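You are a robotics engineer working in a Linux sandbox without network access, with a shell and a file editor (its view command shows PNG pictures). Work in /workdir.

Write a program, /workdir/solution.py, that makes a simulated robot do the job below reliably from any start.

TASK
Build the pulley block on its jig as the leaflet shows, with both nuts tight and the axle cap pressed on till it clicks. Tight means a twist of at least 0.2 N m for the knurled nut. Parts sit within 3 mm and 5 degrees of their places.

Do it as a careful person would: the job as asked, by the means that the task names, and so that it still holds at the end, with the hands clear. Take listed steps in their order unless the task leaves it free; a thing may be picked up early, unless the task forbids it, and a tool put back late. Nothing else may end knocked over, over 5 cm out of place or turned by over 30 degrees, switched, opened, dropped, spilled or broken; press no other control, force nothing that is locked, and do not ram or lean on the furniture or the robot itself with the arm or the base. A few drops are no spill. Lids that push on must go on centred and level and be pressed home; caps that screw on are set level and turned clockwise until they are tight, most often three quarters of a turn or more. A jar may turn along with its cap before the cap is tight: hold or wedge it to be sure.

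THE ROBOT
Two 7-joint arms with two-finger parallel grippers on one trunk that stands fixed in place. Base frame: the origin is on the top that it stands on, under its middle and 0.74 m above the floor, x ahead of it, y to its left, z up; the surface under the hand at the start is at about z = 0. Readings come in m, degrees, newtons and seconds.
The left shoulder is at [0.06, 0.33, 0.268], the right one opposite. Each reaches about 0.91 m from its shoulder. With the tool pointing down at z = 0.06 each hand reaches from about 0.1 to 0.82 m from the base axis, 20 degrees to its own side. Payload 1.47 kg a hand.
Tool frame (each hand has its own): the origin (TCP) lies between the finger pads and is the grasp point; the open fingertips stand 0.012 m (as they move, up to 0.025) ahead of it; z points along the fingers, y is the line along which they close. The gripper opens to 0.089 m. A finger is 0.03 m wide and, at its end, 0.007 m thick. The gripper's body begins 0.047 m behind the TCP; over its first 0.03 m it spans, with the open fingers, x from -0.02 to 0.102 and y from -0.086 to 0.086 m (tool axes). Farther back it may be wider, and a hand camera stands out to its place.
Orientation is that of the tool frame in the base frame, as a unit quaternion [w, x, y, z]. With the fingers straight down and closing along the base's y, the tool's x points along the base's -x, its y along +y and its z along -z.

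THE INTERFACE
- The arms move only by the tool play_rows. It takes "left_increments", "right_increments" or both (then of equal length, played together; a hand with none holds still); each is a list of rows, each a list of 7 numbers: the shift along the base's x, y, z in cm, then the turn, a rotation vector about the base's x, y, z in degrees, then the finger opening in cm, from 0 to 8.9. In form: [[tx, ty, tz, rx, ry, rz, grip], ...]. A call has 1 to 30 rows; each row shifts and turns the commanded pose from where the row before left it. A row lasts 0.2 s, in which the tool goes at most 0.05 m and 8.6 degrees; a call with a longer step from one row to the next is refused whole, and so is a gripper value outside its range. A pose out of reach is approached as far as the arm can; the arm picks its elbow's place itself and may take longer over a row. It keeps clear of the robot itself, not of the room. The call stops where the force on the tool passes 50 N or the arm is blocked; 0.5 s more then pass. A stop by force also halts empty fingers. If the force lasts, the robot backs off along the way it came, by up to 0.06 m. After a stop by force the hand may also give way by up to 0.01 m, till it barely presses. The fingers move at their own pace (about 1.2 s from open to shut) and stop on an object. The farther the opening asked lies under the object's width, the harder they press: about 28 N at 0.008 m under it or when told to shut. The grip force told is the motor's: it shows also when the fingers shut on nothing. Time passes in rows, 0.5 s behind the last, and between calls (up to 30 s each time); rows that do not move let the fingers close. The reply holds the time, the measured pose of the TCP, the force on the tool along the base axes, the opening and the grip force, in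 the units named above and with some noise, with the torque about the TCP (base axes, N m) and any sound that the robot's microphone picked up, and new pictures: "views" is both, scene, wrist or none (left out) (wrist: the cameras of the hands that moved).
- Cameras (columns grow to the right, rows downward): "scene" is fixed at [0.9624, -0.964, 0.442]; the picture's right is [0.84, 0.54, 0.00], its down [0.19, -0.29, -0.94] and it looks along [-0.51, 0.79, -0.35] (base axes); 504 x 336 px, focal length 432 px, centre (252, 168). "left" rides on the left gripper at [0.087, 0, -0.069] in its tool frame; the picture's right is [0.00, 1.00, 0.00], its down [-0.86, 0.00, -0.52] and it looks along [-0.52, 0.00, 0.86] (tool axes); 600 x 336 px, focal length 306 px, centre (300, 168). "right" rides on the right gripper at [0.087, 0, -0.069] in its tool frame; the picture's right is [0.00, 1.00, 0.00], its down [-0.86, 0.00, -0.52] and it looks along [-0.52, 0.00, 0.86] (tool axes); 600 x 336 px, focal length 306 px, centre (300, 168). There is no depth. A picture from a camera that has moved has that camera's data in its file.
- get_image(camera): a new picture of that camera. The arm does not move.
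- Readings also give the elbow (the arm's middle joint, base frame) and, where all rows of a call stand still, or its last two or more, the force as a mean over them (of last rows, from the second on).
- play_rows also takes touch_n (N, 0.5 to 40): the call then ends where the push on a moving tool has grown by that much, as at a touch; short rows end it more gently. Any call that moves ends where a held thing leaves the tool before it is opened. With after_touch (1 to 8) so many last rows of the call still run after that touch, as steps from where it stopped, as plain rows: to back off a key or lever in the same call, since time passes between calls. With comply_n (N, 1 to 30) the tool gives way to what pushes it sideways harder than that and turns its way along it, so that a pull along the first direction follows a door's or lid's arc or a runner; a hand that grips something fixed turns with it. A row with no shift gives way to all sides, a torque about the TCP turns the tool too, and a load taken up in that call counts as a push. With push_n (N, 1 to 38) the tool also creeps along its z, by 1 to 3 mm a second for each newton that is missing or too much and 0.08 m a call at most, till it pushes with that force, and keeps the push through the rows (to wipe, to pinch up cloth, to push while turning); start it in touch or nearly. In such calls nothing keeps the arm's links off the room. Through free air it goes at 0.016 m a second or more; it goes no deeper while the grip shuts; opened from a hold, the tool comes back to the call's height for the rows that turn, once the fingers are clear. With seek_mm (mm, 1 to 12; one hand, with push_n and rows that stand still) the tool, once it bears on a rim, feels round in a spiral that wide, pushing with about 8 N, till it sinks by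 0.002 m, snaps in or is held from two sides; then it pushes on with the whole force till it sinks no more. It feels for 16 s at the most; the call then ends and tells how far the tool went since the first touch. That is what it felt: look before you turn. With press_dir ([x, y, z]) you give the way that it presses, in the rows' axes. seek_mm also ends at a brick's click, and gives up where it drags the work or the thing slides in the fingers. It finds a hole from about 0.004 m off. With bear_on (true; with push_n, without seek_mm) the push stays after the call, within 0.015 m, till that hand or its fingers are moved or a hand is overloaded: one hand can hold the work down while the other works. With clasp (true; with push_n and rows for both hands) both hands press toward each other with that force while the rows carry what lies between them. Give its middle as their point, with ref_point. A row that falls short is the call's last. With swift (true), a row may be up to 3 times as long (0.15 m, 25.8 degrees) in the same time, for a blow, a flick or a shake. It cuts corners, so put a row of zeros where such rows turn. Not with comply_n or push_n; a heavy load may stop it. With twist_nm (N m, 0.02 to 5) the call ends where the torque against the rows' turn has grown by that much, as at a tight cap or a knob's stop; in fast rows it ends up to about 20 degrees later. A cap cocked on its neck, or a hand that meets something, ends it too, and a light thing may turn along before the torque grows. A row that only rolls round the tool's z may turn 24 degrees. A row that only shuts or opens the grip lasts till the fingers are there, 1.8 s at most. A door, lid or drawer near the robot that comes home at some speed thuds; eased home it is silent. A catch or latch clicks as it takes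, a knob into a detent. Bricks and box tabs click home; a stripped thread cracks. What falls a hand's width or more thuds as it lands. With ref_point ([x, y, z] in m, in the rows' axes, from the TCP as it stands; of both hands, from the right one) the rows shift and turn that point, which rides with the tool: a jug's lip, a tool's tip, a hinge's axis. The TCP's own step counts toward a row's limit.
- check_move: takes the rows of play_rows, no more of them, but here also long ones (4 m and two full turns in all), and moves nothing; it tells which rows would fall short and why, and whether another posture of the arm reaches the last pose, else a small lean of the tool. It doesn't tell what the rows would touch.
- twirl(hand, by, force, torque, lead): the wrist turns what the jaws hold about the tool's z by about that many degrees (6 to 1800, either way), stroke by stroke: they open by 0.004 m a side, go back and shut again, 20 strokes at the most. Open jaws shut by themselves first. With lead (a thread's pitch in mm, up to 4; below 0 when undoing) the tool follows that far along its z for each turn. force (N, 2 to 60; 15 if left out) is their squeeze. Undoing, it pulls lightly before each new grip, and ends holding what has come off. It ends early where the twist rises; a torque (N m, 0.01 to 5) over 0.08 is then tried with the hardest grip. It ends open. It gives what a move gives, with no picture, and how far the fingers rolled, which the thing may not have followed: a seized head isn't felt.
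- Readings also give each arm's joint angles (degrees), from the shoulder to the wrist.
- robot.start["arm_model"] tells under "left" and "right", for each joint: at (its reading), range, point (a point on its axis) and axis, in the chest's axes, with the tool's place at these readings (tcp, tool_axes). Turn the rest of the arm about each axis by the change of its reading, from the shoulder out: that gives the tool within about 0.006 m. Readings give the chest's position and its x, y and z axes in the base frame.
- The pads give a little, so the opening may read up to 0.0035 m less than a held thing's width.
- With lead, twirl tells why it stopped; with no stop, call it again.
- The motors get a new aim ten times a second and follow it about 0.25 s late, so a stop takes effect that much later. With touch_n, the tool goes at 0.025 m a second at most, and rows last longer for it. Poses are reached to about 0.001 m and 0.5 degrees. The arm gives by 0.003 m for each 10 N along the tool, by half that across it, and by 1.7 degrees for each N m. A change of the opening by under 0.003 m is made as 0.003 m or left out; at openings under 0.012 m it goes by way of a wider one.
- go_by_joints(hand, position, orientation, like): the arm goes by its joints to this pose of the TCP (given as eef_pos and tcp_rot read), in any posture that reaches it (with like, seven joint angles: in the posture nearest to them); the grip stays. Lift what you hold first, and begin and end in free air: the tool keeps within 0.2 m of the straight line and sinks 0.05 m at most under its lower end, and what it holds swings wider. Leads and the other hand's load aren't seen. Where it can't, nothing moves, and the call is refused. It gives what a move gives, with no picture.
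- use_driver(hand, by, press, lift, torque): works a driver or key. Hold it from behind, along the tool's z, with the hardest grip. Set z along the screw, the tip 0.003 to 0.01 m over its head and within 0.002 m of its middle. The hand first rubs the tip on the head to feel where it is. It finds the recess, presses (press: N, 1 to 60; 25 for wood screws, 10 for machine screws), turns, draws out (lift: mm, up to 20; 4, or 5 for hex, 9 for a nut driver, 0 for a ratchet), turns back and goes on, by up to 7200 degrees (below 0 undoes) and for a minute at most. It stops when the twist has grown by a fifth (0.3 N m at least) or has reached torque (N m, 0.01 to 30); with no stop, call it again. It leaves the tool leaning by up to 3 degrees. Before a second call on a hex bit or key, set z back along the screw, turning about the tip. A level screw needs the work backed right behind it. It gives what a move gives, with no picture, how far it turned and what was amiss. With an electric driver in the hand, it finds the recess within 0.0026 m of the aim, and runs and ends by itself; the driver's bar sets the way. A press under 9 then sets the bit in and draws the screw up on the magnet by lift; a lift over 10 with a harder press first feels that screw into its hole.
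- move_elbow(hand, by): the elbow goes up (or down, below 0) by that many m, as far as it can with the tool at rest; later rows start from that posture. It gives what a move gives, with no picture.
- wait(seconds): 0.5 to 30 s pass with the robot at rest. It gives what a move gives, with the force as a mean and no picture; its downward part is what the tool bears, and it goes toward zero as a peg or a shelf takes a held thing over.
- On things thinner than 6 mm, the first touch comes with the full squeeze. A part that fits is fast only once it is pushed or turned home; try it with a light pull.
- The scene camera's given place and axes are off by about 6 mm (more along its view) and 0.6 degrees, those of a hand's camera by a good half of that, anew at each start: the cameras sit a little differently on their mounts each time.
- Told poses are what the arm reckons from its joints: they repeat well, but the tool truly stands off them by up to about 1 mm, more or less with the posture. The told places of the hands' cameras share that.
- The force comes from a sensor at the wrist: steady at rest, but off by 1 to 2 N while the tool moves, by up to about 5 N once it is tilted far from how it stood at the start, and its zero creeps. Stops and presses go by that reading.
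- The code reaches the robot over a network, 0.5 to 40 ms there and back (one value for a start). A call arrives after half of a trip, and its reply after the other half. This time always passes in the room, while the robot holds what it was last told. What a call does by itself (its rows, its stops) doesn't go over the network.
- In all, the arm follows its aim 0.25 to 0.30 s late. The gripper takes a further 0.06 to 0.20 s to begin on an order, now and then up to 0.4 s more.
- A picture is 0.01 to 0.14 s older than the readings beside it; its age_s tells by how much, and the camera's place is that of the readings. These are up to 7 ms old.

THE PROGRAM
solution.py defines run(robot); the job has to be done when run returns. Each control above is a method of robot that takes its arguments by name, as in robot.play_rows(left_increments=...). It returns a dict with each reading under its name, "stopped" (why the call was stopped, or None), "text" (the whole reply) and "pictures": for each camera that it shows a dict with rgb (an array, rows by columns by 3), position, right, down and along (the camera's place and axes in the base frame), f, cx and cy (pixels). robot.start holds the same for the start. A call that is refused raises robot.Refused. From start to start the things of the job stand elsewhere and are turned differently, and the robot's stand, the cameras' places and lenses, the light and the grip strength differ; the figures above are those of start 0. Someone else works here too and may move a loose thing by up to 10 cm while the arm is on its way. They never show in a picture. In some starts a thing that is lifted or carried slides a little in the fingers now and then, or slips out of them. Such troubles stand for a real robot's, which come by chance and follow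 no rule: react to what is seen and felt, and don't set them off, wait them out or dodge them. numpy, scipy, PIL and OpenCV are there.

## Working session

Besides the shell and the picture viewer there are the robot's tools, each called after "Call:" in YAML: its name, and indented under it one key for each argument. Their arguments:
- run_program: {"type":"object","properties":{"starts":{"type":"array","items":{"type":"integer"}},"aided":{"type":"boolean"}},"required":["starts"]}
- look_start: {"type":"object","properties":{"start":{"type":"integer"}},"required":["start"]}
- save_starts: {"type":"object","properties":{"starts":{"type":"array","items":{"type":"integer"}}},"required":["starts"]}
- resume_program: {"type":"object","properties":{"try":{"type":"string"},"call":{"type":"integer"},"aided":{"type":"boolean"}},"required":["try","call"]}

Start 0 reads:
time_s: 0.0
left_eef_pos: [0.3621, 0.1486, 0.3168]
left_tcp_rot: [0.0, 0.0, 1.0, 0.0]
left_force: [0.0, 0.0, 0.0]
left_moment: [0.0, 0.0, 0.0]
left_grip_width: 0.0888
left_grip_force: 0.1
left_joint angles: [61.5, -27.6, -24.2, 125.9, -11.1, 79.8, -138.2]
left_elbow: [0.0352, 0.4218, 0.5498]
right_eef_pos: [0.417, -0.2008, 0.29]
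right_tcp_rot: [0.0, 0.001, 1.0, 0.0]
right_force: [0.0, 0.0, 0.0]
right_moment: [0.0, 0.0, 0.0]
right_grip_width: 0.0888
right_grip_force: 0.0
right_joint angles: [80.0, -31.6, -48.2, 124.9, -23.5, 78.4, -138.6]
right_elbow: [0.0771, -0.4588, 0.536]
chest position: [0.0002, -0.0002, 0.2681]
chest axes: [[1.0, -0.0004, 0.0], [0.0004, 1.0, 0.0], [0.0, 0.0, 1.0]]
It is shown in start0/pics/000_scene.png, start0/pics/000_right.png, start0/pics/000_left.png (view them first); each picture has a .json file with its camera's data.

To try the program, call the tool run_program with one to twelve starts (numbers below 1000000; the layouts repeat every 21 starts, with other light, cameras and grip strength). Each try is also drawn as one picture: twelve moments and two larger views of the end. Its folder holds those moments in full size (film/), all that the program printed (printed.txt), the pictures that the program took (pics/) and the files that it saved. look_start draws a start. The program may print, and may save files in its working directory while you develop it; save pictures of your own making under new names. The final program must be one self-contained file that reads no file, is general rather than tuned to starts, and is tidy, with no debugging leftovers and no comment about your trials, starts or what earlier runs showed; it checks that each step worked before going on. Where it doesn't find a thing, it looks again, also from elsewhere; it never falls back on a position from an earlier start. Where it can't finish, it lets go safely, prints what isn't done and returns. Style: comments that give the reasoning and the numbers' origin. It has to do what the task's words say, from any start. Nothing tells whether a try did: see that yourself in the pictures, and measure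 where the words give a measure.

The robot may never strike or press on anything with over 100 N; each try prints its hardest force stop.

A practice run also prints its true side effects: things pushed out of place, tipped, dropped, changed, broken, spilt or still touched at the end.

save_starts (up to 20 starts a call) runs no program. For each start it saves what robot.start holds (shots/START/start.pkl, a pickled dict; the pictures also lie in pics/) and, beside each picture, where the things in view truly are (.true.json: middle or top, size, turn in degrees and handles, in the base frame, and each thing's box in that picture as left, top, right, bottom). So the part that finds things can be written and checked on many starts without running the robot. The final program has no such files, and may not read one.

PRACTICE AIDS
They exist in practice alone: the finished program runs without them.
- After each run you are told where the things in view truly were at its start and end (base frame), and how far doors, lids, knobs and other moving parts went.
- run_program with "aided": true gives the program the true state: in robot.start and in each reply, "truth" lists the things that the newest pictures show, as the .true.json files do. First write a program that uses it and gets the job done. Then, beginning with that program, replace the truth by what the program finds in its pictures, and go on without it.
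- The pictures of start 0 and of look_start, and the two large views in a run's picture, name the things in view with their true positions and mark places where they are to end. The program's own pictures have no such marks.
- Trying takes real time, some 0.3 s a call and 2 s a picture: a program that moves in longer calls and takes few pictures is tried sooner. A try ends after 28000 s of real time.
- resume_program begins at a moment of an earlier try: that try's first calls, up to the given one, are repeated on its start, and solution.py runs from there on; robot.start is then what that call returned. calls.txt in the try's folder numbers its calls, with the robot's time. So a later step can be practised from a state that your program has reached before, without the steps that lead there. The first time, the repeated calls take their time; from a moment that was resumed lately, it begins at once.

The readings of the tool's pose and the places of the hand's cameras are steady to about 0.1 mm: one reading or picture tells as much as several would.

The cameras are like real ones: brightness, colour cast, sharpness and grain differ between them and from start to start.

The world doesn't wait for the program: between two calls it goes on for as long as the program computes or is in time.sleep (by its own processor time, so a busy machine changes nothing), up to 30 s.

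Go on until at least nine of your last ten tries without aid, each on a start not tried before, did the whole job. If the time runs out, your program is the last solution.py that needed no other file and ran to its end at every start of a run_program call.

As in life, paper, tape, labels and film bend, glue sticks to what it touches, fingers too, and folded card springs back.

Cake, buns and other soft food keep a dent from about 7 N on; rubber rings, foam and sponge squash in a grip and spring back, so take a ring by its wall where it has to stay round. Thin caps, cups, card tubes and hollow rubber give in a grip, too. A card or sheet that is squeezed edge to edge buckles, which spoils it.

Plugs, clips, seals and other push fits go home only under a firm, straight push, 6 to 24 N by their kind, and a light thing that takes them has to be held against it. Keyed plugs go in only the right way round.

```bash
cd /workdir; ls -laR . | head -60; cat start0/pics/*.json; nproc; free -g; python3 -c "import cv2, numpy, scipy; print(cv2.__version__, numpy.__version__, scipy.__version__)"
```

```text
.:
total 16
drwxr-xr-x  4 agent agent 4096 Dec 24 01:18 .
drwxr-xr-x 22 root  root  4096 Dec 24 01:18 ..
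drwxr-xr-x  2 agent agent 4096 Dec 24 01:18 pics
drwxr-xr-x  3 agent agent 4096 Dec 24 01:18 start0

./pics:
total 8
drwxr-xr-x 2 agent agent 4096 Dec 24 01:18 .
drwxr-xr-x 4 agent agent 4096 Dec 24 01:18 ..

./start0:
total 12
drwxr-xr-x 3 agent agent 4096 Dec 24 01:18 .
drwxr-xr-x 4 agent agent 4096 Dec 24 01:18 ..
drwxr-xr-x 2 agent agent 4096 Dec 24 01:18 pics

./start0/pics:
total 896
drwxr-xr-x 2 agent agent   4096 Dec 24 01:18 .
drwxr-xr-x 3 agent agent   4096 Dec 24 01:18 ..
-rw-r--r-- 1 agent agent    195 Jan  1  1970 000_left.json
-rw-r--r-- 1 agent agent 303108 Jan  1  1970 000_left.png
-rw-r--r-- 1 agent agent    194 Jan  1  1970 000_right.json
-rw-r--r-- 1 agent agent 303072 Jan  1  1970 000_right.png
-rw-r--r-- 1 agent agent    195 Jan  1  1970 000_scene.json
-rw-r--r-- 1 agent agent 283428 Jan  1  1970 000_scene.png
{"position": [0.2761, 0.149, 0.3864], "right": [0.0022, 1.0, 0.0003], "down": [0.8564, -0.0021, 0.5163], "along": [0.5163, -0.0009, -0.8564], "f": 305.5, "cx": 300.0, "cy": 168.0, "age_s": 0.019}{"position": [0.3306, -0.2007, 0.3588], "right": [0.0028, 1.0, 0.001], "down": [0.856, -0.0028, 0.5171], "along": [0.5171, -0.0005, -0.856], "f": 305.5, "cx": 300.0, "cy": 168.0, "age_s": 0.016}{"position": [0.9624, -0.964, 0.442], "right": [0.8413, 0.5406, 0.0], "down": [0.1884, -0.2932, -0.9373], "along": [-0.5067, 0.7885, -0.3485], "f": 432.1, "cx": 252.0, "cy": 168.0, "age_s": 0.04}2
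               total        used        free      shared  buff/cache   available
Mem:               3           0           3           0           0           3
Swap:              0           0           0
4.12.0 2.3.5 1.16.1
```

View /workdir/start0/pics/000_scene.png

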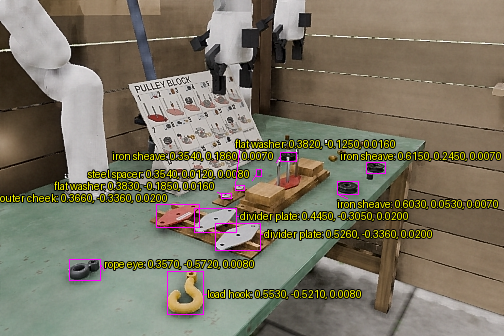

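View /workdir/start0/pics/000_right.png

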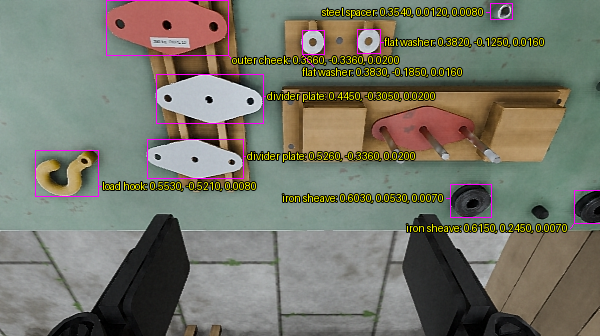

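View /workdir/start0/pics/000_left.png

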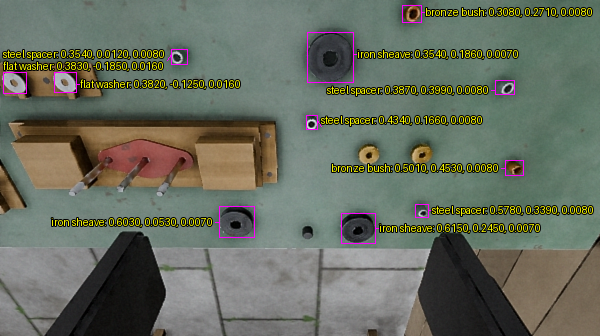

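Call:
save_starts:
  starts: [0,1,2,3,4,5,6,7,8,9,10,11]

```text
shots/0: start.pkl, pics/000_scene.true.json, pics/000_right.true.json, pics/000_left.true.json
shots/1: start.pkl, pics/000_scene.true.json, pics/000_right.true.json, pics/000_left.true.json
shots/2: start.pkl, pics/000_scene.true.json, pics/000_right.true.json, pics/000_left.true.json
shots/3: start.pkl, pics/000_scene.true.json, pics/000_right.true.json, pics/000_left.true.json
shots/4: start.pkl, pics/000_scene.true.json, pics/000_right.true.json, pics/000_left.true.json
shots/5: start.pkl, pics/000_scene.true.json, pics/000_right.true.json, pics/000_left.true.json
shots/6: start.pkl, pics/000_scene.true.json, pics/000_right.true.json, pics/000_left.true.json
shots/7: start.pkl, pics/000_scene.true.json, pics/000_right.true.json, pics/000_left.true.json
shots/8: start.pkl, pics/000_scene.true.json, pics/000_right.true.json, pics/000_left.true.json
shots/9: start.pkl, pics/000_scene.true.json, pics/000_right.true.json, pics/000_left.true.json
shots/10: start.pkl, pics/000_scene.true.json, pics/000_right.true.json, pics/000_left.true.json
shots/11: start.pkl, pics/000_scene.true.json, pics/000_right.true.json, pics/000_left.true.json
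```

Call:
save_starts:
  starts: [12,13,14,15,16,17,18,19,20,21,22]

```text
shots/12: start.pkl, pics/000_scene.true.json, pics/000_right.true.json, pics/000_left.true.json
shots/13: start.pkl, pics/000_scene.true.json, pics/000_right.true.json, pics/000_left.true.json
shots/14: start.pkl, pics/000_scene.true.json, pics/000_right.true.json, pics/000_left.true.json
shots/15: start.pkl, pics/000_scene.true.json, pics/000_right.true.json, pics/000_left.true.json
shots/16: start.pkl, pics/000_scene.true.json, pics/000_right.true.json, pics/000_left.true.json
shots/17: start.pkl, pics/000_scene.true.json, pics/000_right.true.json, pics/000_left.true.json
shots/18: start.pkl, pics/000_scene.true.json, pics/000_right.true.json, pics/000_left.true.json
shots/19: start.pkl, pics/000_scene.true.json, pics/000_right.true.json, pics/000_left.true.json
shots/20: start.pkl, pics/000_scene.true.json, pics/000_right.true.json, pics/000_left.true.json
shots/21: start.pkl, pics/000_scene.true.json, pics/000_right.true.json, pics/000_left.true.json
shots/22: start.pkl, pics/000_scene.true.json, pics/000_right.true.json, pics/000_left.true.json
```

```bash
cd /workdir; ls -R shots/0; for c in scene right left; do cat shots/0/pics/000_$c.true.json; echo; done; python3 -c "
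import pickle
d=pickle.load(open('shots/0/start.pkl','rb'))
for k,v in d.items():
    if k=='pictures':
        for c,p in v.items(): print(c,{a:(b if a!='rgb' else b.shape) for a,b in p.items()})
    else: print(k,v)
"
```

```text
shots/0:
pics
start.pkl

shots/0/pics:
000_left.json
000_left.png
000_left.true.json
000_right.json
000_right.png
000_right.true.json
000_scene.json
000_scene.png
000_scene.true.json
{"time_s": 0.0, "things": [{"name": "bronze bush", "centre": [0.501, 0.453, 0.008], "size": [0.016, 0.016, 0.016], "yaw": 101.0, "tilt": 0, "foot_top_z": [0.0, 0.016]}, {"name": "iron sheave", "centre": [0.603, 0.053, 0.007], "size": [0.052, 0.052, 0.014], "yaw": -113.0, "tilt": 0, "foot_top_z": [0.0, 0.015], "box": [337, 181, 358, 194]}, {"name": "steel spacer", "centre": [0.354, 0.012, 0.008], "size": [0.014, 0.014, 0.016], "yaw": -101.0, "tilt": 0, "foot_top_z": [0.0, 0.016], "box": [256, 169, 261, 176]}, {"name": "steel spacer", "centre": [0.578, 0.339, 0.008], "size": [0.014, 0.014, 0.016], "yaw": -153.0, "tilt": 0, "foot_top_z": [0.0, 0.016]}, {"name": "divider plate", "centre": [0.526, -0.336, 0.02], "size": [0.122, 0.058, 0.003], "yaw": 85.0, "tilt": 0, "foot_top_z": [0.018, 0.021], "box": [215, 223, 260, 250]}, {"name": "bronze bush", "centre": [0.308, 0.271, 0.008], "size": [0.016, 0.016, 0.016], "yaw": 117.0, "tilt": 0, "foot_top_z": [0.0, 0.016]}, {"name": "iron sheave", "centre": [0.615, 0.245, 0.007], "size": [0.052, 0.052, 0.014], "yaw": 108.0, "tilt": 0, "foot_top_z": [0.0, 0.015], "box": [366, 162, 385, 173]}, {"name": "load hook", "centre": [0.553, -0.521, 0.008], "size": [0.104, 0.066, 0.022], "yaw": -58.0, "tilt": 0, "foot_top_z": [-0.003, 0.019], "box": [167, 271, 203, 314]}, {"name": "rope eye", "centre": [0.357, -0.572, 0.008], "size": [0.053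, 0.032, 0.016], "yaw": 78.0, "tilt": 1, "foot_top_z": [0.0, 0.016], "box": [69, 259, 100, 280]}, {"name": "divider plate", "centre": [0.445, -0.305, 0.02], "size": [0.122, 0.058, 0.003], "yaw": 88.0, "tilt": 0, "foot_top_z": [0.018, 0.021], "box": [194, 208, 236, 232]}, {"name": "iron sheave", "centre": [0.354, 0.186, 0.007], "size": [0.052, 0.052, 0.014], "yaw": -162.0, "tilt": 0, "foot_top_z": [0.0, 0.015], "box": [280, 152, 296, 161]}, {"name": "steel spacer", "centre": [0.387, 0.399, 0.008], "size": [0.014, 0.014, 0.016], "yaw": -156.0, "tilt": 0, "foot_top_z": [0.0, 0.016]}, {"name": "steel spacer", "centre": [0.434, 0.166, 0.008], "size": [0.014, 0.014, 0.016], "yaw": -85.0, "tilt": 0, "foot_top_z": [0.0, 0.016]}, {"name": "outer cheek", "centre": [0.366, -0.336, 0.02], "size": [0.122, 0.058, 0.004], "yaw": 88.0, "tilt": 0, "foot_top_z": [0.018, 0.022], "box": [156, 204, 199, 227]}, {"name": "flat washer", "centre": [0.383, -0.185, 0.016], "size": [0.024, 0.024, 0.002], "yaw": 90.0, "tilt": 0, "foot_top_z": [0.015, 0.017], "box": [221, 193, 231, 198]}, {"name": "flat washer", "centre": [0.382, -0.125, 0.016], "size": [0.024, 0.024, 0.002], "yaw": 89.0, "tilt": 0, "foot_top_z": [0.015, 0.017], "box": [235, 185, 244, 190]}]}
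{"time_s": 0.0, "things": [{"name": "bronze bush", "centre": [0.501, 0.453, 0.008], "size": [0.016, 0.016, 0.016], "yaw": 101.0, "tilt": 0, "foot_top_z": [0.0, 0.016]}, {"name": "iron sheave", "centre": [0.603, 0.053, 0.007], "size": [0.052, 0.052, 0.014], "yaw": -113.0, "tilt": 0, "foot_top_z": [0.0, 0.015], "box": [450, 184, 491, 217]}, {"name": "steel spacer", "centre": [0.354, 0.012, 0.008], "size": [0.014, 0.014, 0.016], "yaw": -101.0, "tilt": 0, "foot_top_z": [0.0, 0.016], "box": [490, 3, 512, 19]}, {"name": "steel spacer", "centre": [0.578, 0.339, 0.008], "size": [0.014, 0.014, 0.016], "yaw": -153.0, "tilt": 0, "foot_top_z": [0.0, 0.016]}, {"name": "divider plate", "centre": [0.526, -0.336, 0.02], "size": [0.122, 0.058, 0.003], "yaw": 85.0, "tilt": 0, "foot_top_z": [0.018, 0.021], "box": [147, 139, 243, 178]}, {"name": "bronze bush", "centre": [0.308, 0.271, 0.008], "size": [0.016, 0.016, 0.016], "yaw": 117.0, "tilt": 0, "foot_top_z": [0.0, 0.016]}, {"name": "iron sheave", "centre": [0.615, 0.245, 0.007], "size": [0.052, 0.052, 0.014], "yaw": 108.0, "tilt": 0, "foot_top_z": [0.0, 0.015], "box": [574, 190, 600, 223]}, {"name": "load hook", "centre": [0.553, -0.521, 0.008], "size": [0.104, 0.066, 0.022], "yaw": -58.0, "tilt": 0, "foot_top_z": [-0.003, 0.019], "box": [35, 150, 98, 196]}, {"name": "rope eye", "centre": [0.357, -0.572, 0.008], "size": [0.053, 0.032, 0.016], "yaw": 78.0, "tilt": 1, "foot_top_z": [0.0, 0.016]}, {"name": "divider plate", "centre": [0.445, -0.305, 0.02], "size": [0.122, 0.058, 0.003], "yaw": 88.0, "tilt": 0, "foot_top_z": [0.018, 0.021], "box": [156, 74, 263, 123]}, {"name": "iron sheave", "centre": [0.354, 0.186, 0.007], "size": [0.052, 0.052, 0.014], "yaw": -162.0, "tilt": 0, "foot_top_z": [0.0, 0.015]}, {"name": "steel spacer", "centre":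 [0.387, 0.399, 0.008], "size": [0.014, 0.014, 0.016], "yaw": -156.0, "tilt": 0, "foot_top_z": [0.0, 0.016]}, {"name": "steel spacer", "centre": [0.434, 0.166, 0.008], "size": [0.014, 0.014, 0.016], "yaw": -85.0, "tilt": 0, "foot_top_z": [0.0, 0.016]}, {"name": "outer cheek", "centre": [0.366, -0.336, 0.02], "size": [0.122, 0.058, 0.004], "yaw": 88.0, "tilt": 0, "foot_top_z": [0.018, 0.022], "box": [106, 0, 228, 55]}, {"name": "flat washer", "centre": [0.383, -0.185, 0.016], "size": [0.024, 0.024, 0.002], "yaw": 90.0, "tilt": 0, "foot_top_z": [0.015, 0.017], "box": [302, 30, 324, 54]}, {"name": "flat washer", "centre": [0.382, -0.125, 0.016], "size": [0.024, 0.024, 0.002], "yaw": 89.0, "tilt": 0, "foot_top_z": [0.015, 0.017], "box": [357, 29, 380, 53]}]}
{"time_s": 0.0, "things": [{"name": "bronze bush", "centre": [0.501, 0.453, 0.008], "size": [0.016, 0.016, 0.016], "yaw": 101.0, "tilt": 0, "foot_top_z": [0.0, 0.016], "box": [505, 160, 523, 175]}, {"name": "iron sheave", "centre": [0.603, 0.053, 0.007], "size": [0.052, 0.052, 0.014], "yaw": -113.0, "tilt": 0, "foot_top_z": [0.0, 0.015], "box": [219, 206, 254, 237]}, {"name": "steel spacer", "centre": [0.354, 0.012, 0.008], "size": [0.014, 0.014, 0.016], "yaw": -101.0, "tilt": 0, "foot_top_z": [0.0, 0.016], "box": [171, 49, 187, 64]}, {"name": "steel spacer", "centre": [0.578, 0.339, 0.008], "size": [0.014, 0.014, 0.016], "yaw": -153.0, "tilt": 0, "foot_top_z": [0.0, 0.016], "box": [415, 204, 428, 217]}, {"name": "divider plate", "centre": [0.526, -0.336, 0.02], "size": [0.122, 0.058, 0.003], "yaw": 85.0, "tilt": 0, "foot_top_z": [0.018, 0.021]}, {"name": "bronze bush", "centre": [0.308, 0.271, 0.008], "size": [0.016, 0.016, 0.016], "yaw": 117.0, "tilt": 0, "foot_top_z": [0.0, 0.016], "box": [402, 5, 421, 22]}, {"name":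 "iron sheave", "centre": [0.615, 0.245, 0.007], "size": [0.052, 0.052, 0.014], "yaw": 108.0, "tilt": 0, "foot_top_z": [0.0, 0.015], "box": [341, 213, 375, 243]}, {"name": "load hook", "centre": [0.553, -0.521, 0.008], "size": [0.104, 0.066, 0.022], "yaw": -58.0, "tilt": 0, "foot_top_z": [-0.003, 0.019]}, {"name": "rope eye", "centre": [0.357, -0.572, 0.008], "size": [0.053, 0.032, 0.016], "yaw": 78.0, "tilt": 1, "foot_top_z": [0.0, 0.016]}, {"name": "divider plate", "centre": [0.445, -0.305, 0.02], "size": [0.122, 0.058, 0.003], "yaw": 88.0, "tilt": 0, "foot_top_z": [0.018, 0.021]}, {"name": "iron sheave", "centre": [0.354, 0.186, 0.007], "size": [0.052, 0.052, 0.014], "yaw": -162.0, "tilt": 0, "foot_top_z": [0.0, 0.015], "box": [307, 32, 353, 82]}, {"name": "steel spacer", "centre": [0.387, 0.399, 0.008], "size": [0.014, 0.014, 0.016], "yaw": -156.0, "tilt": 0, "foot_top_z": [0.0, 0.016], "box": [495, 80, 514, 94]}, {"name": "steel spacer", "centre": [0.434, 0.166, 0.008], "size": [0.014, 0.014, 0.016], "yaw": -85.0, "tilt": 0, "foot_top_z": [0.0, 0.016], "box": [306, 115, 317, 129]}, {"name": "outer cheek", "centre": [0.366, -0.336, 0.02], "size": [0.122, 0.058, 0.004], "yaw": 88.0, "tilt": 0, "foot_top_z": [0.018, 0.022]}, {"name": "flat washer", "centre": [0.383, -0.185, 0.016], "size": [0.024, 0.024, 0.002], "yaw": 90.0, "tilt": 0, "foot_top_z": [0.015, 0.017], "box": [3, 72, 26, 93]}, {"name": "flat washer", "centre": [0.382, -0.125, 0.016], "size": [0.024, 0.024, 0.002], "yaw": 89.0, "tilt": 0, "foot_top_z": [0.015, 0.017], "box": [54, 72, 76, 92]}]}
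stopped None
text time_s: 0.0
left_eef_pos: [0.3621, 0.1486, 0.3168]
left_tcp_rot: [0.0, 0.0, 1.0, 0.0]
left_force: [0.0, 0.0, 0.0]
left_moment: [0.0, 0.0, 0.0]
left_grip_width: 0.0888
left_grip_force: 0.1
left_joint angles: [61.5, -27.6, -24.2, 125.9, -11.1, 79.8, -138.2]
left_elbow: [0.0352, 0.4218, 0.5498]
right_eef_pos: [0.417, -0.2008, 0.29]
right_tcp_rot: [0.0, 0.001, 1.0, 0.0]
right_force: [0.0, 0.0, 0.0]
right_moment: [0.0, 0.0, 0.0]
right_grip_width: 0.0888
right_grip_force: 0.0
right_joint angles: [80.0, -31.6, -48.2, 124.9, -23.5, 78.4, -138.6]
right_elbow: [0.0771, -0.4588, 0.536]
chest position: [0.0002, -0.0002, 0.2681]
chest axes: [[1.0, -0.0004, 0.0], [0.0004, 1.0, 0.0], [0.0, 0.0, 1.0]]
time_s 0.0
left_eef_pos [0.3621, 0.1486, 0.3168]
left_tcp_rot [0.0, 0.0, 1.0, 0.0]
left_force [0.0, 0.0, 0.0]
left_moment [0.0, 0.0, 0.0]
left_grip_width 0.0888
left_grip_force 0.1
left_joint angles [61.5, -27.6, -24.2, 125.9, -11.1, 79.8, -138.2]
left_elbow [0.0352, 0.4218, 0.5498]
right_eef_pos [0.417, -0.2008, 0.29]
right_tcp_rot [0.0, 0.001, 1.0, 0.0]
right_force [0.0, 0.0, 0.0]
right_moment [0.0, 0.0, 0.0]
right_grip_width 0.0888
right_grip_force 0.0
right_joint angles [80.0, -31.6, -48.2, 124.9, -23.5, 78.4, -138.6]
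right_elbow [0.0771, -0.4588, 0.536]
chest position [0.0002, -0.0002, 0.2681]
chest axes [[1.0, -0.0004, 0.0], [0.0004, 1.0, 0.0], [0.0, 0.0, 1.0]]
scene {'position': array([ 0.9624, -0.964 ,  0.442 ]), 'right': array([0.8413, 0.5406, 0.    ]), 'down': array([ 0.1884, -0.2932, -0.9373]), 'along': array([-0.5067,  0.7885, -0.3485]), 'f': 432.1, 'cx': 252.0, 'cy': 168.0, 'age_s': 0.04, 'rgb': (336, 504, 3)}
right {'position': array([ 0.3306, -0.2007,  0.3588]), 'right': array([0.0028, 1.    , 0.001 ]), 'down': array([ 0.856 , -0.0028,  0.5171]), 'along': array([ 5.171e-01, -5.000e-04, -8.560e-01]), 'f': 305.5, 'cx': 300.0, 'cy': 168.0, 'age_s': 0.016, 'rgb': (336, 600, 3)}
left {'position': array([0.2761, 0.149 , 0.3864]), 'right': array([2.2e-03, 1.0e+00, 3.0e-04]), 'down': array([ 0.8564, -0.0021,  0.5163]), 'along': array([ 0.5163, -0.0009, -0.8564]), 'f': 305.5, 'cx': 300.0, 'cy': 168.0, 'age_s': 0.019, 'rgb': (336, 600, 3)}
arm_model {'left': {'at': [61.52, -27.58, -24.16, 125.94, -11.09, 79.78, -138.17], 'range': [[-175.0, 175.0], [-116.0, 118.0], [-175.0, 175.0], [-3.0, 181.0], [-175.0, 175.0], [-95.0, 178.0], [-175.0, 175.0]], 'point': [[0.06, 0.33, 0.0], [0.06, 0.33, 0.0], [-0.0047, 0.4492, 0.2597], [0.0344, 0.4222, 0.2819], [0.3056, 0.1994, 0.2957], [0.3056, 0.1994, 0.2957], [0.3621, 0.1488, 0.1986]], 'axis': [[0.0, 0.0, -1.0], [0.879, 0.4769, 0.0], [0.2208, -0.407, -0.8863], [0.629, 0.754, -0.1895], [-0.7331, 0.6564, 0.1782], [0.667, 0.745, -0.0003], [0.0008, -0.0003, 1.0]], 'slides': [False, False, False, False, False, False, False], 'tcp': [0.362, 0.1488, 0.0488], 'tool_axes': [[-1.0, 0.0001, 0.0008], [0.0001, 1.0, 0.0003], [-0.0008, 0.0003, -1.0]]}, 'right': {'at': [79.99, -31.6, -48.21, 124.88, -23.48, 78.4, -138.62], 'range': [[-175.0, 175.0], [-116.0, 118.0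], [-175.0, 175.0], [-3.0, 181.0], [-175.0, 175.0], [-95.0, 178.0], [-175.0, 175.0]], 'point': [[0.06, -0.33, 0.0], [0.06, -0.33, 0.0], [0.0333, -0.4812, 0.2496], [0.077, -0.4587, 0.2679], [0.36, -0.2508, 0.2689], [0.36, -0.2508, 0.2689], [0.4171, -0.2005, 0.1719]], 'axis': [[0.0, 0.0, 1.0], [-0.9848, 0.1739, 0.0], [-0.0911, -0.516, 0.8517], [-0.5458, 0.7412, 0.3907], [0.7354, 0.6473, -0.2005], [-0.6606, 0.7507, 0.0004], [0.0001, 0.0006, -1.0]], 'slides': [False, False, False, False, False, False, False], 'tcp': [0.4171, -0.2004, 0.0221], 'tool_axes': [[-1.0, 0.0006, -0.0001], [0.0006, 1.0, 0.0006], [0.0001, 0.0006, -1.0]]}}
```

```bash
cd /workdir; mkdir -p dev view; cat > dev/mont.py <<'E'
import sys,pickle,numpy as np,cv2
def m(starts,out):
    rows=[]
    for s in starts:
        d=pickle.load(open(f'shots/{s}/start.pkl','rb'))
        P=d['pictures']
        r=np.hstack([P['scene']['rgb'],P['right']['rgb'],P['left']['rgb']]).copy()
        cv2.putText(r,str(s),(5,25),0,0.9,(255,255,0),2)
        rows.append(r)
    cv2.imwrite(out,np.vstack(rows)[:,:,::-1])
for i in range(6): m(range(i*4,min(i*4+4,23)),f'view/m{i}.png')
E
python3 dev/mont.py; python3 -c "
import cv2
i=cv2.imread('shots/0/pics/000_scene.png')
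cv2.imwrite('view/a.png',cv2.resize(i[60:200,120:280],None,fx=7,fy=7,interpolation=cv2.INTER_CUBIC))"
```

```text
(no output)
```

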